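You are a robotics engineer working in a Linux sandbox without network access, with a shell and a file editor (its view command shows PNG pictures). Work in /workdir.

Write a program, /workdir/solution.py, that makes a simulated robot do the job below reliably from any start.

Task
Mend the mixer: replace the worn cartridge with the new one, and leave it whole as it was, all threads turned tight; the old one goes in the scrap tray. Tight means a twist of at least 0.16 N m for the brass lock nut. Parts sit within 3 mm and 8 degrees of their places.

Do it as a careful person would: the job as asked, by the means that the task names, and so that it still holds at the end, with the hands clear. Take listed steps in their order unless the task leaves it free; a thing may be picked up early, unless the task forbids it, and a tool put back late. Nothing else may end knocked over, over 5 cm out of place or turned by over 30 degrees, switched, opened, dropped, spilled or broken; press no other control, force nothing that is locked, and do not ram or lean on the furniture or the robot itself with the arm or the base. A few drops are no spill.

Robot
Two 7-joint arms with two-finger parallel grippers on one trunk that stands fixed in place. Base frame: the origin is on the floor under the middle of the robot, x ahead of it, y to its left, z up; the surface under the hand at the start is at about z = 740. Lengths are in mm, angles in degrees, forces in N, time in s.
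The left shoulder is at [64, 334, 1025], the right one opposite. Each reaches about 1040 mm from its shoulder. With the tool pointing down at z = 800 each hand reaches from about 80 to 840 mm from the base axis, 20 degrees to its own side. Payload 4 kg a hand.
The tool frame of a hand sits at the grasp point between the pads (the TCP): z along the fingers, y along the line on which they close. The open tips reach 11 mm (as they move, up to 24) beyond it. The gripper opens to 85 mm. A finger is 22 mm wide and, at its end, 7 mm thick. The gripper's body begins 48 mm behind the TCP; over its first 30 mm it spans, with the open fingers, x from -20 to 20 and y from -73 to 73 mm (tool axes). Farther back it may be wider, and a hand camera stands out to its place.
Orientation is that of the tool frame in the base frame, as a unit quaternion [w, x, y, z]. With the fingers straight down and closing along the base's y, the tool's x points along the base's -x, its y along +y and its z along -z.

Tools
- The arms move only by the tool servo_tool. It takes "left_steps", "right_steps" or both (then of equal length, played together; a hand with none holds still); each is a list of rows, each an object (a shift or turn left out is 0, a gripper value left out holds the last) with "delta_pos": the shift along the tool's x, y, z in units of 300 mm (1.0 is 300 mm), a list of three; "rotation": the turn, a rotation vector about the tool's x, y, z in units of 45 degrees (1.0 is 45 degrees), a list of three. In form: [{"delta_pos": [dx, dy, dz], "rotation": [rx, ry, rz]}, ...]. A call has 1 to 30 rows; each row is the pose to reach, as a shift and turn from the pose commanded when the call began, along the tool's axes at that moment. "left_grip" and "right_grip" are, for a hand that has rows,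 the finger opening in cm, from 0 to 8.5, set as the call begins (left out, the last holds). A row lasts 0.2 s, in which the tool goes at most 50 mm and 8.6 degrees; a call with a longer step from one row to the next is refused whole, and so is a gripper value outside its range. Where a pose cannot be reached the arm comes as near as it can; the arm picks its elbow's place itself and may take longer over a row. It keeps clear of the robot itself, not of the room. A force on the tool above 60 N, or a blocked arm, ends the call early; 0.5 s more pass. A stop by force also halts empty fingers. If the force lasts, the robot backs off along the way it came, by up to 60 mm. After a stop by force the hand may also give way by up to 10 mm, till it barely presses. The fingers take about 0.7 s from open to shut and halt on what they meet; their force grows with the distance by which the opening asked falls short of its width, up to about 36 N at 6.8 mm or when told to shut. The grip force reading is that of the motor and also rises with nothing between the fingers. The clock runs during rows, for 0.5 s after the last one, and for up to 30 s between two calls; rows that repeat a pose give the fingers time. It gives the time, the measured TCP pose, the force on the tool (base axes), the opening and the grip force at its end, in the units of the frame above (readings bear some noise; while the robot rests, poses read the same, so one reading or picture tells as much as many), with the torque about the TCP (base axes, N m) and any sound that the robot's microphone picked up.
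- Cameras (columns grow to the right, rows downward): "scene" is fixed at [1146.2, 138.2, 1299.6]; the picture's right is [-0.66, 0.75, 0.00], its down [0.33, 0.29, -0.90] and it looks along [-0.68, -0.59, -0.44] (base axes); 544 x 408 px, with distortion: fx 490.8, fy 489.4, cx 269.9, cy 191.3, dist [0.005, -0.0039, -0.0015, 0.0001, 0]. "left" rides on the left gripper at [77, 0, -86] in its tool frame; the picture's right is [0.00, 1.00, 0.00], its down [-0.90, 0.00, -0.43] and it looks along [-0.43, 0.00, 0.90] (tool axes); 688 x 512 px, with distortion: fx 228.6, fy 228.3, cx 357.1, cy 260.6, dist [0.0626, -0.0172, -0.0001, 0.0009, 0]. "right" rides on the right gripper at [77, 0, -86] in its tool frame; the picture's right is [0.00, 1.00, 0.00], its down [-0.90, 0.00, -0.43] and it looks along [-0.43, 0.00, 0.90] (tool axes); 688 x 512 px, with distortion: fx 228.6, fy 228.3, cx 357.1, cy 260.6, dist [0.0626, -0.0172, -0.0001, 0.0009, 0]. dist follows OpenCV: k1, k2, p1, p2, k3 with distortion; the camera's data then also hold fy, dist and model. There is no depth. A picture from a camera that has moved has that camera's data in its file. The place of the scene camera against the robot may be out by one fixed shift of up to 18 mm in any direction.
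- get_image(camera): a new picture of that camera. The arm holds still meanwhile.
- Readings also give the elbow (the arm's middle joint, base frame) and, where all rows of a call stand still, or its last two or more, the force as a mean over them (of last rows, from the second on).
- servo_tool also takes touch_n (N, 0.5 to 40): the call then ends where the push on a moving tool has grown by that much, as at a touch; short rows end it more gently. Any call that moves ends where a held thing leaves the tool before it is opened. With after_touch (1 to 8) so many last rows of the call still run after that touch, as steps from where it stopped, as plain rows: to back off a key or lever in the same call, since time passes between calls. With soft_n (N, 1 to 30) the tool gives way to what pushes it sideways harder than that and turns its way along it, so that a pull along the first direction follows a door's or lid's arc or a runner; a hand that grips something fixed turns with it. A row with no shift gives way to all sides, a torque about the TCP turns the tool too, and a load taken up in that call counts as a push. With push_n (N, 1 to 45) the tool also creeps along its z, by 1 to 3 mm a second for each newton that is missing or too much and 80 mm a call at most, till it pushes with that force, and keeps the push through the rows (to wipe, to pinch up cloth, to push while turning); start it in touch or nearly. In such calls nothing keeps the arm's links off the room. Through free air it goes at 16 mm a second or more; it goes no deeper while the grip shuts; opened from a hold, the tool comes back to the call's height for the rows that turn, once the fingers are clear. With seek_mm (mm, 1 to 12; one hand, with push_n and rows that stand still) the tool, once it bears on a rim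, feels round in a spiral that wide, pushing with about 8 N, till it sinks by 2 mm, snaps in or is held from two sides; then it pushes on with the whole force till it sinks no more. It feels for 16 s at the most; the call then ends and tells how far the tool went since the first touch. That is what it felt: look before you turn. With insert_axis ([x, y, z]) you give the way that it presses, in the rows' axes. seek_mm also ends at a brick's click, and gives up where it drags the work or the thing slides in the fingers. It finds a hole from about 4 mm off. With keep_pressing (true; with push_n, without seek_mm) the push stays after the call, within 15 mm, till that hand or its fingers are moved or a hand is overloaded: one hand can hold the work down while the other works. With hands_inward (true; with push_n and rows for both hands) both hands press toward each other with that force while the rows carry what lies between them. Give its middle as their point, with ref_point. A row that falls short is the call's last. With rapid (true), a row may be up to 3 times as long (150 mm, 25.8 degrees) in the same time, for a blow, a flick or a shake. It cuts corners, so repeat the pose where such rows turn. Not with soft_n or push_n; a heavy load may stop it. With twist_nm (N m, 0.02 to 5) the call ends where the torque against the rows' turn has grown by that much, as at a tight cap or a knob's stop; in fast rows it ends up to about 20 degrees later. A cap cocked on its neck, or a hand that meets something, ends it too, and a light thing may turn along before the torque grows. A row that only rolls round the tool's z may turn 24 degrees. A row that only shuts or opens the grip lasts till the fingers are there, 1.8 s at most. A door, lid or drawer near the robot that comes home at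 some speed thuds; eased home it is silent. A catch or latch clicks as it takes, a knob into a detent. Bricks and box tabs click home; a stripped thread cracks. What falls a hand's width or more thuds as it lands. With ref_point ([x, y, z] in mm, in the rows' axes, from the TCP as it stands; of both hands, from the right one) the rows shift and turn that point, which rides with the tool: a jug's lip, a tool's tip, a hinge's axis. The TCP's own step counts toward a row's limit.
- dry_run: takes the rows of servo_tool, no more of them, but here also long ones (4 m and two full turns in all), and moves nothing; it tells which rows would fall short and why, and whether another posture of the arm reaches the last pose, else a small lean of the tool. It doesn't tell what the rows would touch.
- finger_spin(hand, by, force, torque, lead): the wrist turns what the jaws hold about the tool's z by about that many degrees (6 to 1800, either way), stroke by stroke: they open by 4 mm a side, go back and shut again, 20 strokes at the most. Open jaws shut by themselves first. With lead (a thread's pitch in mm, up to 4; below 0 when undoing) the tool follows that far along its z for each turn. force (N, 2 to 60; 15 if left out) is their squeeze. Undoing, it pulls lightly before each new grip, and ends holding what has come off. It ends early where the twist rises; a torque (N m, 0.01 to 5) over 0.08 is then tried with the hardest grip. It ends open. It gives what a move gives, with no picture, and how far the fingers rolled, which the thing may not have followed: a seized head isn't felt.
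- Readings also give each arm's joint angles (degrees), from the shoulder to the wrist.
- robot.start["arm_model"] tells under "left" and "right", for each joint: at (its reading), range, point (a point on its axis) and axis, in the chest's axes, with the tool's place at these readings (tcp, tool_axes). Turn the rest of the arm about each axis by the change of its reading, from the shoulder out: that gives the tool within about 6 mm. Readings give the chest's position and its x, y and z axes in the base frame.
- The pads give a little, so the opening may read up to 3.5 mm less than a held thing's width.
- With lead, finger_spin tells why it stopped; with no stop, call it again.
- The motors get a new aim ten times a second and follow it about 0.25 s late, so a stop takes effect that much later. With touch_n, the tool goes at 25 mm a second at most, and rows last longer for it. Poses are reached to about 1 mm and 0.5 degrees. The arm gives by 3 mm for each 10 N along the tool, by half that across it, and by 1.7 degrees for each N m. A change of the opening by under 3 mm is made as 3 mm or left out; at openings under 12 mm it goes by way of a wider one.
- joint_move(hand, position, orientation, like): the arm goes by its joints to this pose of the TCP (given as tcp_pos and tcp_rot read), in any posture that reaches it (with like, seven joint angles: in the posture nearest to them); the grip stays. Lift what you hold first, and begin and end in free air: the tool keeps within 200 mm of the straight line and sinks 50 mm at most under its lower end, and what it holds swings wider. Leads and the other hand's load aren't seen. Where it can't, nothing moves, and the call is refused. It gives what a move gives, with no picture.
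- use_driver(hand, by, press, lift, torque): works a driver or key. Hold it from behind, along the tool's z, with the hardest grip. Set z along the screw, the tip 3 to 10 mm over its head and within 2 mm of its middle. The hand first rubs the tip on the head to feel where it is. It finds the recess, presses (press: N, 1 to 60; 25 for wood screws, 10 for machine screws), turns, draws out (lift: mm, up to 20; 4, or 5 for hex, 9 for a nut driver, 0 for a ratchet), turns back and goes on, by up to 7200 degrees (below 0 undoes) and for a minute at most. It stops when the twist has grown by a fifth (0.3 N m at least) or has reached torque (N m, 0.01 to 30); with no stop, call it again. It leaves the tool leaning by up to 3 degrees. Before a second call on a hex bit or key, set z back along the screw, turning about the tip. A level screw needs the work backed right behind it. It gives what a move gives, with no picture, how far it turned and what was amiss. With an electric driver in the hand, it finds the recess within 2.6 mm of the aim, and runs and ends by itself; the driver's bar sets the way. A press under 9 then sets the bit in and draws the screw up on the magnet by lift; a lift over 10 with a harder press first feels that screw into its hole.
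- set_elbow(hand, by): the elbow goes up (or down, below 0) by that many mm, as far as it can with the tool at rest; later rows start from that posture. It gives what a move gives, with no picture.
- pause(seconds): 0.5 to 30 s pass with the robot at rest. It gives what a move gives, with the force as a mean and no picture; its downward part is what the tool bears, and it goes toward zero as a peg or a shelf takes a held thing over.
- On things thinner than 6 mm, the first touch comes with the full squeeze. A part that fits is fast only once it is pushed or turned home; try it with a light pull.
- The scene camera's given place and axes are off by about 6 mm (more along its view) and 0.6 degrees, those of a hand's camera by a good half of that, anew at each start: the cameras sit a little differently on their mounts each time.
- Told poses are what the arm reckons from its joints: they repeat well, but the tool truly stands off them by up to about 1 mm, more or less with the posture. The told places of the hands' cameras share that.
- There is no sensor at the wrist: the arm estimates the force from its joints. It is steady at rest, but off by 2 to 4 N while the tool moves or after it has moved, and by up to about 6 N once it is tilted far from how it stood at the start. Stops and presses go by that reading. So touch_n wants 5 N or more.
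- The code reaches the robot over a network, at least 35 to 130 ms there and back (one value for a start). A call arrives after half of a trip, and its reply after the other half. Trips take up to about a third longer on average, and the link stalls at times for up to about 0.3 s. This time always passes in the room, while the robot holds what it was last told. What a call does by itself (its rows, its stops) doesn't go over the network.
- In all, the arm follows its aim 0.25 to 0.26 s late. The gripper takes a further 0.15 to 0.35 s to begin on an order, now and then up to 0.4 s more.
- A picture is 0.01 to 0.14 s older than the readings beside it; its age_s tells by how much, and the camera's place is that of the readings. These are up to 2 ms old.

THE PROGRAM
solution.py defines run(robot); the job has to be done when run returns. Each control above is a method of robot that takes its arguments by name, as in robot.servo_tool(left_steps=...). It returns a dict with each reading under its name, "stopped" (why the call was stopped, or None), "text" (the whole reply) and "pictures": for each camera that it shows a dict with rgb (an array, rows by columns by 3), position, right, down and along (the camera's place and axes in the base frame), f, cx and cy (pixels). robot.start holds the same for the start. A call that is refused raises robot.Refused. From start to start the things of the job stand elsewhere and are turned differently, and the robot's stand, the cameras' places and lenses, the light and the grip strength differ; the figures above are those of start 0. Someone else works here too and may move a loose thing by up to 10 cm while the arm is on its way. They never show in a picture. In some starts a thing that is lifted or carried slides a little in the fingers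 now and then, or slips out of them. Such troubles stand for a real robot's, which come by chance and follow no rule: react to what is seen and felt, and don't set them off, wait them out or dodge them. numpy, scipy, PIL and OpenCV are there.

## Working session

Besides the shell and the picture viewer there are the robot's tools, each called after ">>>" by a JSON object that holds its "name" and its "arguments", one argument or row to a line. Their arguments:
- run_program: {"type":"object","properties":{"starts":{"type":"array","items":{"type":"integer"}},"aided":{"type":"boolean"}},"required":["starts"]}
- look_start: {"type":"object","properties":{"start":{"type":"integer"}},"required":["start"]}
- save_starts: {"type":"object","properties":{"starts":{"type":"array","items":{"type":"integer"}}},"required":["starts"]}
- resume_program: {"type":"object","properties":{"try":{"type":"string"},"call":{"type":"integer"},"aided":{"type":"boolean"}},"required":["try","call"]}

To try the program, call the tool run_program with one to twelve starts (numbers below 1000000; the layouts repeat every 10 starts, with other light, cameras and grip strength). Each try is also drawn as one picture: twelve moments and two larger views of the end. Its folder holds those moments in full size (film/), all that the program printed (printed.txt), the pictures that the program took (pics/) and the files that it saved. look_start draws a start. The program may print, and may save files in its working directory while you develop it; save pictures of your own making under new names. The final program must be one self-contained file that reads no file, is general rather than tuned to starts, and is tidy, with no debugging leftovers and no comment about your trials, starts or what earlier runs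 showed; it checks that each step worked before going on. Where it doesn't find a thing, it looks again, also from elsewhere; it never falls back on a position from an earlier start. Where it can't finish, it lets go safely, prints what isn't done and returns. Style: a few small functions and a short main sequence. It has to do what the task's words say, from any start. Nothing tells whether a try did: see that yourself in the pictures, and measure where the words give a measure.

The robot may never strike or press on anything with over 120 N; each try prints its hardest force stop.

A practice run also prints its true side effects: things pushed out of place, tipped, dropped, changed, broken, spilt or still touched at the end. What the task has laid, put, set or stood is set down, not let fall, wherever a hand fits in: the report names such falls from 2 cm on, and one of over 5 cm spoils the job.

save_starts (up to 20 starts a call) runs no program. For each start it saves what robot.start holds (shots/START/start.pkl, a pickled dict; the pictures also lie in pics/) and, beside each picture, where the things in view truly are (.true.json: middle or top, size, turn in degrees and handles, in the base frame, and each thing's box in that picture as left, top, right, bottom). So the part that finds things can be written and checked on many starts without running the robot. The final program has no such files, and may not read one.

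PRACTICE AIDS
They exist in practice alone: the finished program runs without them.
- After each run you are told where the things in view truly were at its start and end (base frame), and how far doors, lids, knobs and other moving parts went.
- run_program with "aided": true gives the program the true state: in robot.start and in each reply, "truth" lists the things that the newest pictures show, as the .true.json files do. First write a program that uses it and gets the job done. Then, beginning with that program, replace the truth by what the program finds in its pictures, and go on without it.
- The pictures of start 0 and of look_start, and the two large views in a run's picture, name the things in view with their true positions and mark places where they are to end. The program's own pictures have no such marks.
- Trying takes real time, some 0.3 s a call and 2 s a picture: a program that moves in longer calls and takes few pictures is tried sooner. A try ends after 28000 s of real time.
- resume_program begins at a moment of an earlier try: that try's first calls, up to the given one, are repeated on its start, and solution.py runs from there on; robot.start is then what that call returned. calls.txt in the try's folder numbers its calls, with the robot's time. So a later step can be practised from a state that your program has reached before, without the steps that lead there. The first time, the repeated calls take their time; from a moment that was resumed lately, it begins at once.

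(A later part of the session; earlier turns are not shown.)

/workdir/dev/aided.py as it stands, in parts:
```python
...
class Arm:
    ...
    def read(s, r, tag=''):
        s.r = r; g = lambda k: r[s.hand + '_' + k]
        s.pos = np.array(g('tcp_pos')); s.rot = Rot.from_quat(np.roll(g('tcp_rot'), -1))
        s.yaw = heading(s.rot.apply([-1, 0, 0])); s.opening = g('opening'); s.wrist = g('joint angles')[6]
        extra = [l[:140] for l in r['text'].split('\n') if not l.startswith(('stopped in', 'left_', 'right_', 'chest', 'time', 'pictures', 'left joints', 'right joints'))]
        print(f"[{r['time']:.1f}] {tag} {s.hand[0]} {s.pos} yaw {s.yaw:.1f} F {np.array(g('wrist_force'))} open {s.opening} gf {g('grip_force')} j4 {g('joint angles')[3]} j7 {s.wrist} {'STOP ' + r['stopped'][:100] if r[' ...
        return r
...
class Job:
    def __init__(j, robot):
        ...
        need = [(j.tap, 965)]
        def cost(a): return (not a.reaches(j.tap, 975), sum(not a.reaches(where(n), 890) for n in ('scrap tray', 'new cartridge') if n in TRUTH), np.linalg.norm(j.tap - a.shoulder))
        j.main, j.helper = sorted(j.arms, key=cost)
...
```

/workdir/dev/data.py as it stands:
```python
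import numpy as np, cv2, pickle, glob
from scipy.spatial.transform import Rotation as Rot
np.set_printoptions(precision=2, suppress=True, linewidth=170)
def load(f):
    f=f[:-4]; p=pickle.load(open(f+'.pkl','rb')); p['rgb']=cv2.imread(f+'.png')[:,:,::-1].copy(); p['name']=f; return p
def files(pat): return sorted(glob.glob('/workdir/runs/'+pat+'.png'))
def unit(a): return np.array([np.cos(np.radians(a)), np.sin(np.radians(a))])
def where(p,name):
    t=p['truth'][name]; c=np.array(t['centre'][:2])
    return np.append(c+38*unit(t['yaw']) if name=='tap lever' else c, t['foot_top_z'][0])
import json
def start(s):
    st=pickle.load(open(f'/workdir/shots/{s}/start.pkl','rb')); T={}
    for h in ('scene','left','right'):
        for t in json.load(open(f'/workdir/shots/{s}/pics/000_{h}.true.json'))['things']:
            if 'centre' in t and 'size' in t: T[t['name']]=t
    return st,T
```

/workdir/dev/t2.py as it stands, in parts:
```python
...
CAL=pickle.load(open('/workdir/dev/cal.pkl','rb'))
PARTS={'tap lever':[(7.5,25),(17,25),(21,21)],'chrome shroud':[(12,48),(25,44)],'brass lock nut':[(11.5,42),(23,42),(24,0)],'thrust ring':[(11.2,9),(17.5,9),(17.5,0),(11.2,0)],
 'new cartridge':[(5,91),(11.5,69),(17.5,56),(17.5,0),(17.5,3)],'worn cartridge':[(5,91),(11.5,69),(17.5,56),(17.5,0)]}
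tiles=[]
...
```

View /workdir/pics/m.png

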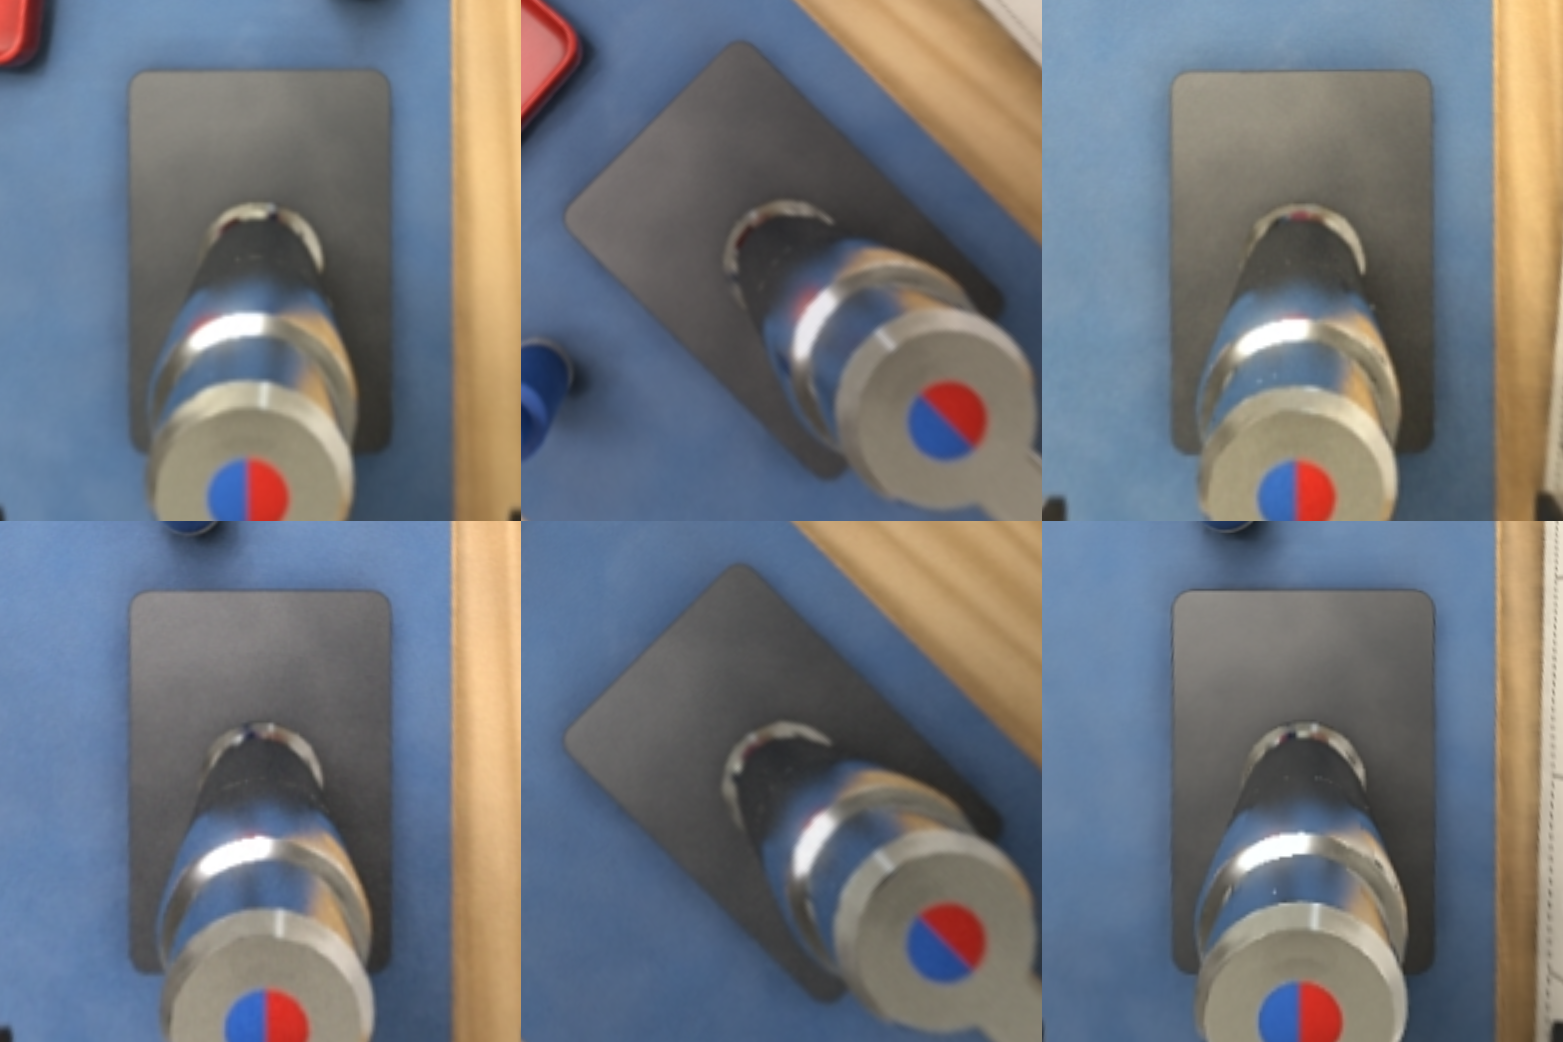

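```bash
cd /workdir && ls runs/016_start5/pics | head -12; ls runs/016_start5/pics | wc -l; cat runs/016_start5/pics/005*.json | head -c 900; echo; grep -n -i "heard\|left the tool\|out of reach" runs/016_start5/printed.txt runs/016_start12/printed.txt | cut -c1-330 | head -20; sed -n '/nut_seated/,/nut_on/p' runs/016_start5/printed.txt | cut -c1-330
```

```text
000_left.json
000_left.png
000_right.json
000_right.png
000_scene.json
000_scene.png
005_left.json
005_left.png
010_left.json
010_left.png
012_left.json
012_left.png
150
{"position": [637.2, 80.2, 1125.4], "right": [0.0005, -1.0, 0.0003], "down": [-0.9026, -0.0004, 0.4306], "along": [-0.4306, -0.0004, -0.9026], "f": 228.6, "cx": 357.1, "cy": 260.6, "fy": 228.3, "dist": [0.0626, -0.0172, -0.0001, 0.0009, 0], "model": "radial", "age_s": 0.124}
runs/016_start5/printed.txt:74:[65.3] move l [620.9  79.9 964.3] yaw 90.2 F [ 1.4 -0.2 -2.6] open 52.6 gf 25.8 j4 51.9 j7 58.0  ['heard: pop']
runs/016_start5/printed.txt:330:[448.2] press l [618.7  80.1 923.9] yaw 90.1 F [-8.1  5.2 33.3] open 22.2 gf 2.2 j4 57.1 j7 53.1  ['heard: snap']
runs/016_start5/printed.txt:332:[449.4] move l [620.8  80.5 927. ] yaw 90.3 F [ 0.9  0.  -0.5] open 28.1 gf 0.0 j4 55.3 j7 53.5 STOP stopped in row 3 (left hand): the held thing left the tool; the commanded pose is now the measured o 
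runs/016_start12/printed.txt:74:[67.2] move l [520.9 180.4 964.4] yaw 89.9 F [-0.4  1.3 -0.8] open 52.8 gf 35.0 j4 87.2 j7 25.2  ['heard: pop']
runs/016_start12/printed.txt:79:[70.1] move l [521.8  50.2 966.4] yaw 90.3 F [ 1.2  0.8 -0.6] open 52.8 gf 34.9 j4 74.8 j7 20.9  ['left hand out of reach, approached as far as the arm can: row 5 (row 5: joint 1 at its end (1 is at the shoulder); short by 11.0 mm and 0.0 ']
runs/016_start12/printed.txt:167:[196.7] move l [511.   51.1 983.5] yaw 90.3 F [1.6 0.4 1. ] open 34.8 gf 34.2 j4 74.7 j7 18.9  ['left hand out of reach, approached as far as the arm can: row 4 (row 4: joint 1 at its end (1 is at the shoulder); short by 4.0 mm and 0.0 d']
runs/016_start12/printed.txt:179:[204.4] move l [506.9  46.4 958. ] yaw 90.2 F [0.5 0.9 0.8] open 57.7 gf 0.2 j4 77.5 j7 17.4  ['left hand out of reach, approached as far as the arm can: row 1 (row 1: joint 1 at its end (1 is at the shoulder); short by 23.0 mm and 0.0 ']
runs/016_start12/printed.txt:200:[224.7] grip l [644.4 446.9 887.7] yaw 90.2 F [0.5 0.  0.8] open 55.7 gf 0.1 j4 67.5 j7 63.5  ['heard: thud']
runs/016_start12/printed.txt:303:[404.2] press l [521.1 179.8 923.7] yaw 90.2 F [-1.8  3.6 32.9] open 26.7 gf 8.0 j4 91.0 j7 23.1  ['heard: snap']
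      look v057_brass_lock_nut_seated
   SEAT brass lock nut 8.501764034409007
[320.6] roll l [621.4  79.7 898.5] yaw 7.6 F [-1.1  2.5 -3.3] open 46.8 gf 25.7 j4 57.8 j7 120.3  
[321.9] grip l [621.3  78.1 898.5] yaw 7.6 F [ 0.   0.9 -0.5] open 58.5 gf 0.1 j4 57.7 j7 120.3  
[327.2] roll l [621.1  78.1 898.5] yaw -55.9 F [ 0.7  1.8 -0.3] open 58.5 gf 0.0 j4 60.6 j7 -122.4  
[329.0] grip l [621.4  78.4 898.4] yaw -55.9 F [ 3.4  1.9 -0.9] open 47.2 gf 25.6 j4 60.7 j7 -122.4  
[334.1] roll l [621.4  79.5 896.8] yaw 7.3 F [-2.1  3.3 -0.6] open 46.8 gf 25.8 j4 58.2 j7 121.6  
[335.2] grip l [620.7  78.4 897. ] yaw 7.8 F [ 1.   1.7 -1.4] open 58.9 gf 0.0 j4 58.3 j7 121.1  
[340.3] roll l [620.7  78.2 897.6] yaw -56.1 F [ 1.8  1.1 -0.3] open 58.9 gf 0.1 j4 60.8 j7 -122.2  
[342.3] grip l [621.1  78.6 897.1] yaw -56.2 F [0.4 0.7 1. ] open 47.2 gf 24.9 j4 60.7 j7 -122.1  
[347.4] roll l [621.4  79.5 895.3] yaw 7.6 F [-2.8  2.9 -0.6] open 47.2 gf 26.1 j4 58.2 j7 121.4  
[348.6] grip l [620.3  78.3 895.5] yaw 7.6 F [-0.4  1.6  0.5] open 58.1 gf 0.0 j4 58.3 j7 121.3  
[353.6] roll l [620.8  78.2 895.3] yaw -56.1 F [0.  0.3 1. ] open 58.1 gf 0.0 j4 61.3 j7 -121.9  
[355.6] grip l [621.4  78.2 895.2] yaw -56.1 F [3.1 0.4 0.8] open 47.6 gf 25.1 j4 61.1 j7 -122.1  
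[360.6] roll l [621.6  79.6 893.6] yaw 7.6 F [ 0.3  2.7 -1.5] open 47.6 gf 24.9 j4 58.4 j7 121.3  
        TRUE brass lock nut [621.0, 80.0, 877.0] yaw -170.0 tilt 0 [856.0, 898.0]
      look v058_nut_run
[400.5] spin l [619.6  79.8 892.3] yaw 157.2 F [0.9 1.3 0.1] open 71.4 gf 0.0 j4 60.2 j7 -9.4 STOP the twist at the wrist rose to the torque asked for ['fingers rolled: 259.0', 'strokes: 4', 'stopped: the twist at the wrist rose to the torque asked for']
[412.9] spin l [619.7  80.  892.5] yaw 151.8 F [ 1.8  0.1 -0.5] open 71.4 gf 0.0 j4 60.2 j7 -4.3 STOP the twist at the wrist rose to the torque asked for ['fingers rolled: 1.0', 'strokes: 2', 'stopped: the twist at the wrist rose to the torque asked for']
[414.5] move l [620.5  79.5 955.5] yaw 151.6 F [ 0.9  2.  -0.7] open 71.4 gf 0.1 j4 52.5 j7 -2.8  
[416.6] move l [620.9  79.  954.3] yaw 89.8 F [-1.3  0.   0.1] open 71.4 gf 0.1 j4 52.4 j7 54.0  
        TRUE brass lock nut [621.0, 80.0, 875.0] yaw -70.0 tilt 0 [854.0, 896.0]
      look v059_brass_lock_nut_on
```

```bash
cd /workdir && cat > dev/part1.py <<'E'
"""Replaces the cartridge of a mixer tap.

Lengths are in mm, angles in degrees. The pose of a thing is [x, y, z of its foot, yaw, pitch].
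The yaw of a hand is the direction away from its camera; its fingers close across that direction.
"""
from collections import namedtuple

import cv2
import numpy as np
from scipy.optimize import least_squares
from scipy.spatial.transform import Rotation


class Stuck(Exception):
    """A step did not work and there is no way left to repair it."""


def wrap(angle):
    return (angle + 180) % 360 - 180


def unit(angle):
    return np.array([np.cos(np.radians(angle)), np.sin(np.radians(angle))])


def heading(vector):
    return np.degrees(np.arctan2(vector[1], vector[0]))


def apart(a, b):
    return np.linalg.norm(np.subtract(a[:2], b[:2]))


def ramp(value, low, high):
    return np.clip((value - low) / (high - low), 0, 1)


# ---------------------------------------------------------------- What the things look like

def circle(radius, height, count=16):
    """Points round a circle, each followed by its normal."""
    x, y = unit(np.linspace(0, 360, count, endpoint=False))
    return np.c_[radius * x, radius * y, np.full(count, height), x, y, np.zeros(count)]


def circles(*sizes, count=40):
    return np.vstack([circle(radius, height, count) for radius, height in sizes])


def line(start, end, height, count=12):
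    x, y = unit(heading(np.subtract(end, start)) + 90)
    return np.c_[np.linspace(start, end, count), np.tile([height, x, y, 0], (count, 1))]


def box(x, y, height):
    return np.vstack([line((15 - x, side * y), (x - 15, side * y), height, 20) for side in (1, -1)] +
                     [line((side * x, 15 - y), (side * x, y - 15), height, 20) for side in (1, -1)])


# hold: the TCP's height over the foot of a gripped part; seat: that foot's height over the board once fitted.
# edges: outlines for an exact fit; rings, marks: shades that tell where the thing is and how it is turned.
Thing = namedtuple('Thing', 'name width height hold seat edges rings marks', defaults=[()])

DOT = np.vstack([circle(7.5, 25, 40), line((-6, 0), (6, 0), 25)])
CARTRIDGE = circles((4.5, 90.5), (10.8, 72), (17.3, 56), (17.3, 30), (17.3, 4), (17.3, 0))
STEM = circles((2, 78), (2, 84), (2, 90), count=4)
BODY = circles((11, 20), (11, 45), count=8)

LEVER = Thing('lever', 42, 25, 26, 151,
              np.vstack([DOT, circles((18, 25), (21, 21))] + [line((25, y), (90, y), 25, 25) for y in (-7, 7)]),
              [('dot', circle(4.5, 25)), ('plain', circle(12, 25))],
              [('red', line((-4, -4), (4, -4), 25, 4)), ('blue', line((-4, 4), (4, 4), 25, 4)),
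               ('plain', line((25, 0), (85, 0), 25))])
SHROUD = Thing('shroud', 53, 48, 40, 102, circles((12, 47), (25, 46)),
               [('plain', circles((14.5, 47), (22, 46), count=16)), ('shaded', circle(9, 47)), ('dull', circle(30, 46))])
NUT = Thing('lock nut', 48, 42, 38, 103, circles((11.5, 42), (22.5, 42), (23.5, 0)),
            [('brass', circles((14, 42), (20, 42), count=16)), ('dull', circle(8, 42))])
RING = Thing('thrust ring', 35, 9, 25, 132, circles((11, 9), (17.5, 9), (11, 0), (17.5, 0)),
             [('white', circle(14.3, 9)), ('dull', circle(4, 9)), ('dull', circle(24, 9))])
NEW = Thing('new cartridge', 35, 91, 67, 76, CARTRIDGE, [('brass', STEM), ('vivid', BODY)])
WORN = Thing('worn cartridge', 35, 91, 67, 76, CARTRIDGE, [('brass', STEM), ('brown', BODY)])
TRAY = Thing('scrap tray', 156, 25, 0, 0, None,
             [('red', circles((20, 10), (40, 20), (55, 25), count=16)), ('not red', circles((68, 25), (82, 25), count=16))])
PLATE = Thing('tap', 230, 10, 0, 0, box(95, 65, 10),
              [('plain', circle(55, 10)), ('blue', circle(120, 10, 24))],
              [('plain', box(89, 59, 10)), ('blue', box(102, 72, 10))])


def placed(points, poses):
    """The points of a thing at each of several poses."""
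    x, y, z = points.T[:3]
    (cos_yaw, sin_yaw), (cos_pitch, sin_pitch) = unit(poses[:, 3:4]), unit(poses[:, 4:5])
    x, z = x * cos_pitch + z * sin_pitch, z * cos_pitch - x * sin_pitch
    return np.dstack([x * cos_yaw - y * sin_yaw, x * sin_yaw + y * cos_yaw, z]) + poses[:, None, :3]


def shades(logs):
    """How well each pixel fits each named shade, from 0 to 1."""
    red, green, blue = np.moveaxis(logs, 2, 0)
    is_blue, is_red = ramp(blue - red, 0.1, 0.25), ramp(red - green, 0.2, 0.4) * ramp(blue - green, -0.5, -0.3)
    plain = (1 - is_blue) * ramp(blue - red, -0.45, -0.3)
    level = green - np.median(green[is_blue > 0.9]) if (is_blue > 0.9).any() else green - green.mean()
    brass = ramp(green - blue, 0.4, 0.7) * ramp(red - green, 0.05, 0.15)
    white = plain * ramp(level, 0.1, 0.35)
    return {'blue': is_blue, 'red': is_red, 'not red': 1 - is_red, 'plain': plain, 'white': white, 'brass': brass,
            'dot': np.maximum(is_red, is_blue), 'vivid': ramp(blue - green, 0.3, 0.5),
            'brown': ramp(red - blue, 0.1, 0.3) * ramp(green - blue, 0, 0.1),
            'shaded': 1 - ramp(level, -0.3, 0.1), 'dull': 1 - np.maximum(plain * ramp(level, -0.2, 0.1), brass)}


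class View:
    """A picture with its camera, in which things can be searched for and measured."""

    def __init__(self, picture, mount=np.zeros(6)):
        self.picture = picture
        self.lens = np.array([[picture['f'], 0, picture['cx']],
                              [0, picture.get('fy', picture['f']), picture['cy']], [0, 0, 1]])
        rgb = cv2.undistort(picture['rgb'].astype(np.float32), self.lens, np.array(picture.get('dist', [0.] * 5)))
        self.logs = np.log(cv2.GaussianBlur(rgb, (0, 0), 0.7) + 15)
        self.shades = {name: np.pad(shade, 1) for name, shade in shades(self.logs).items()}
        self.remount(mount)

    def remount(self, mount):
        """Corrects the camera's told place by a shift and a turn along its own axes."""
        axes = np.array([self.picture[axis] for axis in ('right', 'down', 'along')])
        self.place = self.picture['position'] + mount[:3] @ axes
        self.axes = Rotation.from_rotvec(mount[3:], degrees=True).as_matrix() @ axes
        return self

    def pixels(self, points):
        seen = (points - self.place) @ (self.lens @ self.axes).T
        return seen[..., :2] / np.maximum(seen[..., 2:], 1)

    def match(self, patches, poses):
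        """How well the shades of a thing fit the picture at each pose, from 0 to 1."""
        score = np.ones(len(poses))
        for name, points in patches:
            shade = self.shades[name]
            at = np.clip(self.pixels(placed(points, poses)) + 1.5, 0, np.array(shade.shape[::-1]) - 1).astype(int)
            score *= shade[at[..., 1], at[..., 0]].mean(axis=1) ** (1 / len(patches))
        return score

    def search(self, thing, centre, radius):
        """The best pose of a thing round a place and at that place's height, and its score."""
        steps = np.arange(-radius, radius + 1, max(thing.width / 30, 2))
        poses = np.array(np.meshgrid(centre[0] + steps, centre[1] + steps, centre[2], 0, 0)).reshape(5, -1).T
        poses = poses[np.argsort(self.match(thing.rings, poses))[-200:]]
        if thing.marks:
            poses = (poses[:, None] + np.outer(np.arange(0, 360, 3), [0, 0, 0, 1, 0])).reshape(-1, 5)
        score = self.match([*thing.rings, *thing.marks], poses)
        return poses[score.argmax()], score.max()

    def contrast(self, edges, poses, gap):
        sides = [self.pixels(placed(edges[:, :3] + side * edges[:, 3:], poses)) for side in (gap, -gap)]
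        a, b = (cv2.remap(self.logs, at.astype(np.float32), None, cv2.INTER_LINEAR) for at in sides)
        return np.sqrt(np.linalg.norm(a - b, axis=2)).mean(axis=1)

    def fit(self, edges, pose, spread):
        """Moves a pose, by about the spread, until the edges lie on those of the picture."""
        random, cover = np.random.default_rng(0), np.diag(np.square(spread))
        for gap in np.geomspace(2, 0.6, 9):
            poses = random.multivariate_normal(pose, cover, 600)
            best = poses[np.argsort(self.contrast(edges, poses, gap))[-40:]]
            pose, cover = best.mean(axis=0), 2 * np.cov(best.T)
        return pose
E
cat > dev/t4.py <<'E'
import sys,time; sys.path.insert(0,'/workdir/dev')
from data import *; from part1 import *
for s in range(20):
    st,T=start(s)
    tap=np.array(T['chrome shroud']['centre'][:2]); d=T['tap lever']['yaw']+180
    o=[];t0=time.time()
    for h in ('left','right','scene'):
        v=View(st['pictures'][h]); pose,sc=v.search(PLATE,[550,0,751],650)
        o.append('%s %.2f %s %4.0f'%(h[0],sc,np.round(pose[:2]-tap),(pose[3]-d+90)%180-90))
    print(s,' | '.join(x.ljust(28) for x in o),'%.1fs'%(time.time()-t0))
E
python3 dev/t4.py
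```

```text
0 l 0.81 [2. 4.]   -3          | r 0.74 [-44.   4.]   84      | s 0.88 [-13.  11.]    3      4.6s
1 l 0.87 [-0. -2.]    0        | r 0.80 [-8.  6.]    3        | s 0.82 [8. 6.]    0          4.4s
2 l 0.83 [-8.  6.]    0        | r 0.79 [-0. -2.]   -3        | s 0.90 [-0. -2.]   -3        4.3s
3 l 0.87 [-4.  2.]    0        | r 0.82 [-4. -5.]    3        | s 0.81 [11. 18.]    0        4.4s
4 l 0.81 [-0. -2.]    3        | r 0.82 [-0. -2.]    6        | s 0.88 [-0. 13.]    0        4.7s
5 l 0.81 [-0. -2.]   -3        | r 0.87 [-0. -2.]    0        | s 0.83 [-23.   6.]    0      4.6s
6 l 0.87 [-7. -5.]    0        | r 0.78 [1. 2.]   -3          | s 0.89 [ 9. -5.]    0        4.4s
7 l 0.82 [-0. -2.]   -3        | r 0.81 [-0. -2.]    0        | s 0.87 [-8. 14.]   -3        4.6s
8 l 0.88 [-1.  6.]    0        | r 0.84 [-1.  6.]    3        | s 0.85 [-8. 13.]    0        4.3s
9 l 0.84 [-5.  4.]   -3        | r 0.80 [-5. -4.]    3        | s 0.90 [-13.  -4.]    3      4.1s
10 l 0.84 [-5.  4.]    0        | r 0.85 [-13.   4.]    0      | s 0.85 [ 18. -12.]    0      4.1s
11 l 0.82 [ -0. -10.]    0      | r 0.83 [-0.  6.]    3        | s 0.91 [8. 6.]    0          3.9s
12 l 0.86 [-0. -2.]   -3        | r 0.82 [ -8. -10.]    0      | s 0.75 [ -0. -48.]    0      3.8s
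13 l 0.86 [-4. -5.]   -3        | r 0.83 [4. 2.]    0          | s 0.84 [-19. -13.]    0      4.4s
14 l 0.82 [-0. -2.]   -3        | r 0.84 [-8. -2.]    0        | s 0.84 [-0. 21.]    3        4.4s
15 l 0.79 [-8. -2.]   -6        | r 0.82 [-8. -2.]    0        | s 0.86 [ -0. -17.]    0      4.5s
16 l 0.86 [9. 2.]    3          | r 0.80 [-7.  2.]    3        | s 0.91 [9. 2.]   -3          4.6s
17 l 0.83 [-8. -2.]    0        | r 0.84 [-0.  6.]    0        | s 0.77 [-0. -9.]   -3        4.9s
18 l 0.77 [-1. -2.]    0        | r 0.74 [-31. -17.]  -45      | s 0.83 [ 15. -17.]    0      4.4s
19 l 0.73 [18. 57.]  -63        | r 0.72 [-44.   4.]   84      | s 0.89 [ 2. 11.]    0        4.5s
```

```bash
cd /workdir && cat > dev/t5.py <<'E'
import sys,time; sys.path.insert(0,'/workdir/dev')
from data import *; from part1 import *
CAL=pickle.load(open('/workdir/dev/cal.pkl','rb'))
N={'tap lever':LEVER,'chrome shroud':SHROUD,'brass lock nut':NUT,'thrust ring':RING,'new cartridge':NEW,'worn cartridge':WORN,'scrap tray':TRAY}
res={n:[] for n in N}
for run in CAL:
    err,tap,z=CAL[run]; main=load(files(run+'/v001*')[0])['hand']
    for f in files(run+'/v*'):
        tag=f.split('/')[-1][5:-4]
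        if not tag.endswith(('survey','left','over','mounted','_on','tray')): continue
        if run=='016_start12' and int(f.split('/v')[-1][:3])>32: continue
        p=load(f); v=View(p,err if p['hand']==main else np.zeros(6))
        for n,th in N.items():
            pose,sc=v.search(th,np.r_[p['tcp'][:2],z-176],170 if th is not TRAY else 400)
            c=where(p,n) if n in p['truth'] else np.array([0,0,0.])
            hit=apart(pose,c)<(12 if th is not TRAY else 25) and c[2]<760
            res[n].append((hit,round(sc,2),run[4:]+'/'+f.split('/')[-1][:-4],np.round(pose[:2]-c[:2],1),round(apart(c,p['tcp'])),c[2], round(wrap(pose[3]-p['truth'][n]['yaw']-180)) if th is LEVER else ''))
pickle.dump(res,open('/tmp/res.pkl','wb'))
for n,r in res.items():
    print('==',n)
    near=[x for x in r if x[4]<8 and x[5]<760]
    print('  near',[(x[1] if x[0] else 'MISS',*x[3]) for x in near])
    print('  hits',sorted(x[1] for x in r if x[0]))
    for x in sorted([x for x in r if not x[0]],key=lambda x:-x[1])[:6]: print('  false',x[1:])
E
time python3 dev/t5.py | sed 's/np.float64//g; s/np.float32//g; s/[()]//g'
```

```text
== tap lever
  near [1.0, -3.2, -0.7, 1.0, -2.1, -0.6, 1.0, 1.8, -0.2, 1.0, 1.3, 1.9, 1.0, 0.2, -0.0, 1.0, 3.9, 0.3, 1.0, 3.4, -0.5, 1.0, -0.7, -3.4]
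  hits [0.99, 1.0, 1.0, 1.0, 1.0, 1.0, 1.0, 1.0, 1.0, 1.0, 1.0, 1.0, 1.0, 1.0, 1.0, 1.0, 1.0, 1.0, 1.0, 1.0, 1.0, 1.0, 1.0, 1.0, 1.0, 1.0, 1.0, 1.0, 1.0, 1.0, 1.0, 1.0, 1.0, 1.0, 1.0, 1.0, 1.0, 1.0, 1.0, 1.0, 1.0, 1.0]
  false 0.9, 'start12/v001_survey', array[-17.7,  -9.6], 60, 897.0, 0
  false 0.89, 'start9/v001_survey', array[-14.2,   6.3], 60, 897.0, 6
  false 0.89, 'start7/v001_survey', array[-12.4,  -5.5], 60, 897.0, -12
  false 0.88, 'start5/v001_survey', array[-14.1, -10. ], 60, 897.0, -18
  false 0.88, 'start0/v001_survey', array[-2.5, 13.3], 61, 897.0, -18
  false 0.87, 'start8/v001_survey', array[-16. ,   9.8], 60, 897.0, -9
== chrome shroud
  near ['MISS', 165.5, 127.9, 'MISS', 127.7, 140.3, 'MISS', -6.5, 168.5, 'MISS', -16.4, 167.0, 'MISS', -3.6, 91.1, 'MISS', -166.6, 130.3, 'MISS', 40.5, 49.1, 'MISS', 140.8, 128.2]
  hits []
  false 1.0, 'start5/v001_survey', array[-222.1,    2. ], 60, 853.0, ''
  false 1.0, 'start5/v010_tap_lever_mounted', array[ 31.8, -27.8], 0, 853.0, ''
  false 1.0, 'start5/v014_tap_lever_left', array[-12.5,  94.3], 121, 853.0, ''
  false 1.0, 'start5/v019_chrome_shroud_left', array[165.5, 127.9], 1, 751.0, ''
  false 1.0, 'start5/v024_brass_lock_nut_left', array[-125. ,  194.5], 83, 751.0, ''
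  false 1.0, 'start5/v029_thrust_ring_left', array[228.6, 277.9], 210, 751.0, ''
== brass lock nut
  near [1.0, 1.0, -2.5, 1.0, -1.2, -1.6, 1.0, 0.6, -0.6, 1.0, 0.5, -1.4, 1.0, -1.7, -1.6, 1.0, 0.5, -2.2]
  hits [0.55, 0.67, 0.73, 1.0, 1.0, 1.0, 1.0, 1.0, 1.0]
  false 0.8, 'start5/v059_brass_lock_nut_on', array[-16.1,  57. ], 1, 854.0, ''
  false 0.8, 'start9/v054_brass_lock_nut_on', array[51.2, 32. ], 1, 854.0, ''
  false 0.77, 'start9/v020_brass_lock_nut_mounted', array[45.7, 26.8], 1, 854.0, ''
  false 0.76, 'start5/v020_brass_lock_nut_mounted', array[-13.,  48.], 1, 854.0, ''
  false 0.75, 'start12/v020_brass_lock_nut_mounted', array[-1.7, 44.2], 0, 854.0, ''
  false 0.75, 'start8/v020_brass_lock_nut_mounted', array[-7.7, 46. ], 0, 854.0, ''
== thrust ring
  near [1.0, -3.4, -2.1, 1.0, -0.1, 0.4, 1.0, -0.6, 0.2, 1.0, 1.3, 0.8, 1.0, -0.9, -3.4, 1.0, 0.6, 3.2]
  hits [0.88, 1.0, 1.0, 1.0, 1.0, 1.0, 1.0, 1.0, 1.0, 1.0]
  false 0.74, 'start5/v041_new_cartridge_over', array[-102.8, -693.7], 594, 751.0, ''
  false 0.73, 'start7/v025_thrust_ring_mounted', array[-114.4,  -39.1], 1, 883.0, ''
  false 0.72, 'start7/v030_worn_cartridge_mounted', array[  -4.1, -249.2], 236, 751.0, ''
  false 0.71, 'start9/v001_survey', array[ 473.9, -266.6], 700, 0.0, ''
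  false 0.71, 'start9/v014_tap_lever_left', array[ 530.5, -218.6], 671, 0.0, ''
  false 0.71, 'start9/v055_chrome_shroud_over', array[-271.4, -300. ], 288, 883.0, ''
== new cartridge
  near [0.9, 1.6, 2.7, 0.84, 1.1, -0.2, 0.94, -2.8, 0.3, 0.79, 1.3, 1.8]
  hits [0.11, 0.17, 0.28, 0.29, 0.3, 0.3, 0.31, 0.31, 0.31, 0.32, 0.4, 0.43, 0.66, 0.67, 0.67, 0.68, 0.68, 0.7, 0.72, 0.73, 0.79, 0.82, 0.82, 0.84, 0.84, 0.85, 0.85, 0.9, 0.94, 1.0]
  false 0.93, 'start5/v046_new_cartridge_on', array[-1.8, 46.5], 1, 827.0, ''
  false 0.93, 'start9/v041_new_cartridge_on', array[33.2, 30.7], 1, 827.0, ''
  false 0.78, 'start9/v054_brass_lock_nut_on', array[39.2, 38. ], 1, 827.0, ''
  false 0.76, 'start5/v059_brass_lock_nut_on', array[-5.1, 53. ], 1, 827.0, ''
  false 0.73, 'start9/v047_thrust_ring_on', array[33.9, 31.7], 0, 827.0, ''
  false 0.72, 'start5/v052_thrust_ring_on', array[-4.1, 49.9], 0, 827.0, ''
== worn cartridge
  near [1.0, -3.0, 0.3, 0.99, 2.2, 2.5]
  hits [0.94, 0.96, 0.96, 0.97, 0.99, 0.99, 1.0, 1.0]
  false 1.0, 'start5/v020_brass_lock_nut_mounted', array[-3.,  9.], 1, 827.0, ''
  false 1.0, 'start5/v030_worn_cartridge_mounted', array[-2.2, 41. ], 1, 827.0, ''
  false 1.0, 'start5/v033_tray', array[ 1. , 42.3], 1, 802.0, ''
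  false 1.0, 'start5/v034_worn_cartridge_tray', array[-1. , 62.3], 1, 802.0, ''
  false 1.0, 'start5/v059_brass_lock_nut_on', array[181.9, 189. ], 223, 755.0, ''
  false 1.0, 'start9/v020_brass_lock_nut_mounted', array[29.7, 32.8], 1, 827.0, ''
== scrap tray
  near [0.83, 0.4, -9.7, 0.83, 0.4, -9.7, 0.86, 0.4, 0.7, 0.83, -10.2, -9.0, 0.84, -10.2, -9.0, 0.85, 0.6, 0.9]
  hits [0.7, 0.7, 0.74, 0.75, 0.76, 0.8, 0.81, 0.83, 0.83, 0.83, 0.84, 0.85, 0.86, 0.86, 0.91, 0.92, 0.92, 0.92, 0.92, 0.92]
  false 0.85, 'start0/v010_tap_lever_mounted', array[ 71.9, 484.2], 265, 751.0, ''
  false 0.85, 'start0/v015_chrome_shroud_mounted', array[ 77.5, 488.9], 265, 751.0, ''
  false 0.85, 'start0/v020_brass_lock_nut_mounted', array[ 77.6, 488.1], 265, 751.0, ''
  false 0.84, 'start9/v010_tap_lever_mounted', array[ 46.3, 419.1], 199, 751.0, ''
  false 0.84, 'start9/v015_chrome_shroud_mounted', array[ 36.4, 418.7], 199, 751.0, ''
  false 0.84, 'start9/v020_brass_lock_nut_mounted', array[ 35.9, 419.4], 199, 751.0, ''
real	3m18.112s
user	3m9.575s
sys	0m9.237s
```

```bash
cd /workdir && python3 - <<'E'
s=open('dev/part1.py').read()
s=s.replace("""[('dot', circle(4.5, 25)), ('plain', circle(12, 25))],""","""[('dot', circles((3, 25), (6, 25), count=12)), ('metal', circles((9.5, 25), (16, 25), count=12))],""")
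s=s.replace("('plain', line((25, 0), (85, 0), 25))","('metal', line((25, 0), (85, 0), 25))")
s=s.replace("""[('plain', circles((14.5, 47), (22, 46), count=16)), ('shaded', circle(9, 47)), ('dull', circle(30, 46))])""","""[('metal', circles((14, 47), (22, 46), count=16)), ('shaded', circle(10, 47)), ('blue', circle(30, 46))])""")
s=s.replace("""[('brass', circles((14, 42), (20, 42), count=16)), ('dull', circle(8, 42))])""","""[('brass', circles((13.5, 42), (20.5, 42), count=16)), ('shaded', circle(9, 42))])""")
s=s.replace("""[('white', circle(14.3, 9)), ('dull', circle(4, 9)), ('dull', circle(24, 9))])""","""[('white', circles((12.5, 9), (16, 9), count=16)), ('blue', circle(4, 9)), ('not white', circle(23, 9))])""")
s=s.replace("""'shaded': 1 - ramp(level, -0.3, 0.1), 'dull': 1 - np.maximum(plain * ramp(level, -0.2, 0.1), brass)}""","""'shaded': 1 - ramp(level, -0.4, 0), 'metal': plain * ramp(level, -0.5, -0.2), 'not white': 1 - white}""")
s=s.replace("""    def search(self, thing, centre, radius):""","""    def search(self, thing, centre, radius, allowed=lambda poses: poses):""")
s=s.replace("""        poses = poses[np.argsort(self.match(thing.rings, poses))[-200:]]""","""        poses = allowed(poses)
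        poses = poses[np.argsort(self.match(thing.rings, poses))[-200:]]""")
open('dev/part1.py','w').write(s)
E
cat > dev/t5.py <<'E'
import sys,time; sys.path.insert(0,'/workdir/dev')
from data import *; from part1 import *
CAL=pickle.load(open('/workdir/dev/cal.pkl','rb'))
N={'tap lever':LEVER,'chrome shroud':SHROUD,'brass lock nut':NUT,'thrust ring':RING,'new cartridge':NEW,'worn cartridge':WORN,'scrap tray':TRAY}
if len(sys.argv)>1: N={k:v for k,v in N.items() if any(a in k for a in sys.argv[1:])}
res={n:[] for n in N}
for run in CAL:
    err,tap,z=CAL[run]; p0=load(files(run+'/v002*')[0]); main=p0['hand']; d=p0['truth']['tap lever']['yaw']+180
    def allowed(P):
        u,v=((P[:,:2]-tap)@unit(d)),((P[:,:2]-tap)@unit(d+90))
        return P[(u>-410)&(u<470)&(v>-120)&(v<210)&((abs(u)>105)|(abs(v)>75))]
    for f in files(run+'/v*'):
        tag=f.split('/')[-1][5:-4]
        if not tag.endswith(('survey','left','over','mounted','_on','tray')): continue
        if run=='016_start12' and int(f.split('/v')[-1][:3])>32: continue
        p=load(f); v=View(p,err if p['hand']==main else np.zeros(6))
        for n,th in N.items():
            pose,sc=v.search(th,np.r_[p['tcp'][:2],z-176],170 if th is not TRAY else 400,allowed)
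            c=where(p,n) if n in p['truth'] else np.array([0,0,0.])
            ct=0
            if th.edges is not None and sc>.5:
                pose=v.fit(th.edges,pose,[2,2,0,2*(th is LEVER),0]); ct=v.contrast(th.edges,pose[None],1)[0]
            hit=apart(pose,c)<(12 if th is not TRAY else 25) and c[2]<760
            res[n].append((hit,round(sc,2),round(ct,2),run[4:]+'/'+f.split('/')[-1][:-4],np.round(pose[:2]-c[:2],1),round(apart(c,p['tcp'])),c[2], round(wrap(pose[3]-p['truth'][n]['yaw']-180),1) if th is LEVER else ''))
for n,r in res.items():
    print('==',n)
    near=[x for x in r if x[5]<8 and x[6]<760]
    print('  near',' '.join('%s/%.2f %s%s'%(x[1] if x[0] else 'MISS',x[2],x[4],x[7]) for x in near))
    print('  hits',' '.join('%.2f/%.2f'%q for q in sorted(x[1:3] for x in r if x[0])[:14]))
    print('  missed', [(x[3],x[5]) for x in r if not x[0] and x[5]<170 and x[6]<760 and x[6]>0][:10])
    for x in sorted([x for x in r if not x[0]],key=lambda x:-x[1])[:4]: print('  false',*x[1:])
E
time python3 dev/t5.py | sed 's/np.float64//g; s/np.float32//g; s/[()]//g'
```

```text
== tap lever
  near 0.98/0.84 [-0.9 -0.2]-0.0 0.97/0.84 [-1.1 -0.2]0.0 1.0/0.79 [0.3 0.1]0.1 0.99/0.82 [-0.1  0.4]0.1 0.89/0.81 [-0.7 -1. ]-0.6 0.97/0.87 [ 1.2 -0.4]0.0 0.98/0.81 [ 0.6 -0.8]0.2 0.97/0.92 [-0.2 -0.7]-0.4
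  hits 0.89/0.52 0.89/0.52 0.89/0.81 0.90/0.46 0.90/0.47 0.91/0.47 0.91/0.60 0.92/0.45 0.92/0.47 0.93/0.45 0.93/0.46 0.95/0.44 0.96/0.49 0.97/0.48
  missed ['start5/v019_chrome_shroud_left', 161, 'start5/v060_chrome_shroud_over', 161, 'start12/v019_chrome_shroud_left', 140, 'start12/v029_thrust_ring_left', 161, 'start7/v019_chrome_shroud_left', 161, 'start8/v019_chrome_shroud_left', 162]
  false 0.86 0.41 start7/v010_tap_lever_mounted [  3.2 107.9] 0 897.0 8.7
  false 0.85 0.36 start5/v010_tap_lever_mounted [ -6.7 108.1] 0 897.0 -11.7
  false 0.85 0.38 start9/v010_tap_lever_mounted [73.  68.9] 1 897.0 -11.6
  false 0.85 0.38 start9/v067_tap_lever_on [72.3 71.7] 1 897.0 7.4
== chrome shroud
  near 0.97/0.92 [-1.2 -0.2] 0.97/0.92 [-1.5 -0.3] 0.92/0.84 [0.8 0.5] 0.91/0.83 [0.5 0.8] 0.78/0.90 [-0.2 -0.4] 0.97/0.95 [0.6 0.4] 0.85/0.91 [ 1.1 -0.3] 0.98/1.01 [0.6 0.7]
  hits 0.72/0.47 0.74/0.49 0.75/1.00 0.78/0.82 0.78/0.83 0.78/0.90 0.81/0.94 0.81/0.94 0.82/0.92 0.84/0.82 0.85/0.91 0.89/0.89 0.90/1.09 0.91/0.83
  missed ['start9/v029_thrust_ring_left', 87, 'start9/v042_thrust_ring_over', 87]
  false 0.7 0.45 start12/v014_tap_lever_left [-102.1  -58.7] 117 853.0 
  false 0.65 0.48 start8/v014_tap_lever_left [-99.7 -58.2] 117 853.0 
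  false 0.64 0.4 start9/v062_tap_lever_over [-37.3 118.1] 139 853.0 
  false 0.64 0.35 start7/v024_brass_lock_nut_left [ -14.2 -165.7] 234 751.0 
== brass lock nut
  near 1.0/0.80 [-0.6 -0.1] 1.0/0.81 [-1.2 -0.3] 1.0/0.79 [ 0.8 -0.2] 1.0/0.80 [ 0.8 -0.2] 1.0/0.80 [-0.4 -0.7] 1.0/0.81 [ 0.8 -0.1]
  hits 0.35/0.00 0.38/0.00 0.62/0.94 0.72/0.94 0.98/0.80 0.98/0.80 1.00/0.79 1.00/0.80 1.00/0.80 1.00/0.80 1.00/0.81 1.00/0.81
  missed ['start5/v029_thrust_ring_left', 161, 'start5/v047_thrust_ring_over', 163, 'start9/v033_tray', 140, 'start9/v034_worn_cartridge_tray', 140, 'start9/v035_tray_left', 140]
  false 0.68 0.48 start5/v033_tray [ -65.4 -278. ] 402 751.0 
  false 0.68 0.4 start5/v034_worn_cartridge_tray [ -64.4 -302.9] 402 751.0 
  false 0.65 0.37 start9/v033_tray [203.1  60.9] 140 751.0 
  false 0.65 0.38 start9/v034_worn_cartridge_tray [203.1  60.8] 140 751.0 
== thrust ring
  near 1.0/0.83 [-2.2 -1.1] 1.0/0.83 [-1.6 -0.8] 0.98/0.81 [0.2 0.4] 0.95/0.81 [0.1 0.3] 0.97/0.78 [-0.3 -1.1] 1.0/0.83 [1.  0.9]
  hits 0.78/0.58 0.95/0.81 0.97/0.78 0.98/0.81 1.00/0.80 1.00/0.83 1.00/0.83 1.00/0.83 1.00/0.83 1.00/0.83
  missed []
  false 0.72 0.47 start8/v019_chrome_shroud_left [600.9 327.9] 673 0.0 
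  false 0.69 0.45 start5/v019_chrome_shroud_left [500.8 266.7] 556 0.0 
  false 0.69 0.46 start5/v060_chrome_shroud_over [-121.3  187.5] 200 883.0 
  false 0.69 0.28 start9/v001_survey [ 505.9 -271.1] 700 0.0 
== new cartridge
  near 0.9/0.46 [1.3 0.5] 0.84/0.47 [ 0.3 -1.2] 0.94/0.50 [-2.  -1.4] 0.79/0.48 [-1.1  0.2]
  hits 0.11/0.00 0.17/0.00 0.28/0.00 0.29/0.00 0.30/0.00 0.30/0.00 0.31/0.00 0.31/0.00 0.31/0.00 0.32/0.00 0.40/0.00 0.43/0.00 0.66/0.61 0.67/0.56
  missed ['start9/v001_survey', 82, 'start9/v014_tap_lever_left', 116, 'start9/v033_tray', 165, 'start9/v034_worn_cartridge_tray', 165, 'start9/v035_tray_left', 166, 'start12/v024_brass_lock_nut_left', 135, 'start0/v014_tap_lever_left', 145]
  false 0.01 0 start5/v035_tray_left [-37.    7.3] 207 751.0 
  false 0.0 0 start5/v014_tap_lever_left [-132.5  319.3] 225 751.0 
  false 0.0 0 start5/v019_chrome_shroud_left [-131.5  478.9] 352 751.0 
  false 0.0 0 start5/v024_brass_lock_nut_left [-92.  559.5] 418 751.0 
== worn cartridge
  near 1.0/0.48 [-1.5  0.9] 0.99/0.49 [1.1 0.9]
  hits 0.86/0.65 0.94/0.65 0.96/0.62 0.96/0.64 0.97/0.58 0.99/0.44 0.99/0.49 1.00/0.45 1.00/0.48
  missed ['start5/v067_tap_lever_over', 160, 'start9/v036_new_cartridge_over', 167, 'start9/v042_thrust_ring_over', 142, 'start9/v048_brass_lock_nut_over', 140, 'start9/v055_chrome_shroud_over', 142]
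  false 1.0 0.42 start5/v033_tray [-12.6  35.6] 1 802.0 
  false 1.0 0.39 start5/v034_worn_cartridge_tray [-7.7 52. ] 1 802.0 
  false 1.0 0.39 start9/v033_tray [31.1 38. ] 0 802.0 
  false 1.0 0.39 start9/v034_worn_cartridge_tray [31.1 38.2] 0 803.0 
== scrap tray
  near 0.83/0.00 [ 0.4 -9.7] 0.83/0.00 [ 0.4 -9.7] 0.86/0.00 [0.4 0.7] 0.83/0.00 [-10.2  -9. ] 0.84/0.00 [-10.2  -9. ] 0.85/0.00 [0.6 0.9]
  hits 0.70/0.00 0.70/0.00 0.74/0.00 0.75/0.00 0.76/0.00 0.78/0.00 0.80/0.00 0.80/0.00 0.81/0.00 0.83/0.00 0.83/0.00 0.83/0.00 0.84/0.00 0.85/0.00
  missed ['start5/v014_tap_lever_left', 161, 'start5/v067_tap_lever_over', 160, 'start9/v036_new_cartridge_over', 167, 'start9/v042_thrust_ring_over', 142, 'start12/v024_brass_lock_nut_left', 169, 'start0/v019_chrome_shroud_left', 137]
  false 0.81 0 start5/v020_brass_lock_nut_mounted [ 1.2 31.6] 225 751.0 
  false 0.8 0 start5/v025_thrust_ring_mounted [ 0.1 31.5] 224 751.0 
  false 0.8 0 start5/v030_worn_cartridge_mounted [-0.  31.6] 224 751.0 
  false 0.78 0 start5/v052_thrust_ring_on [ 0.1 31.5] 224 751.0 
real	3m40.576s
user	3m40.934s
sys	0m3.725s
```

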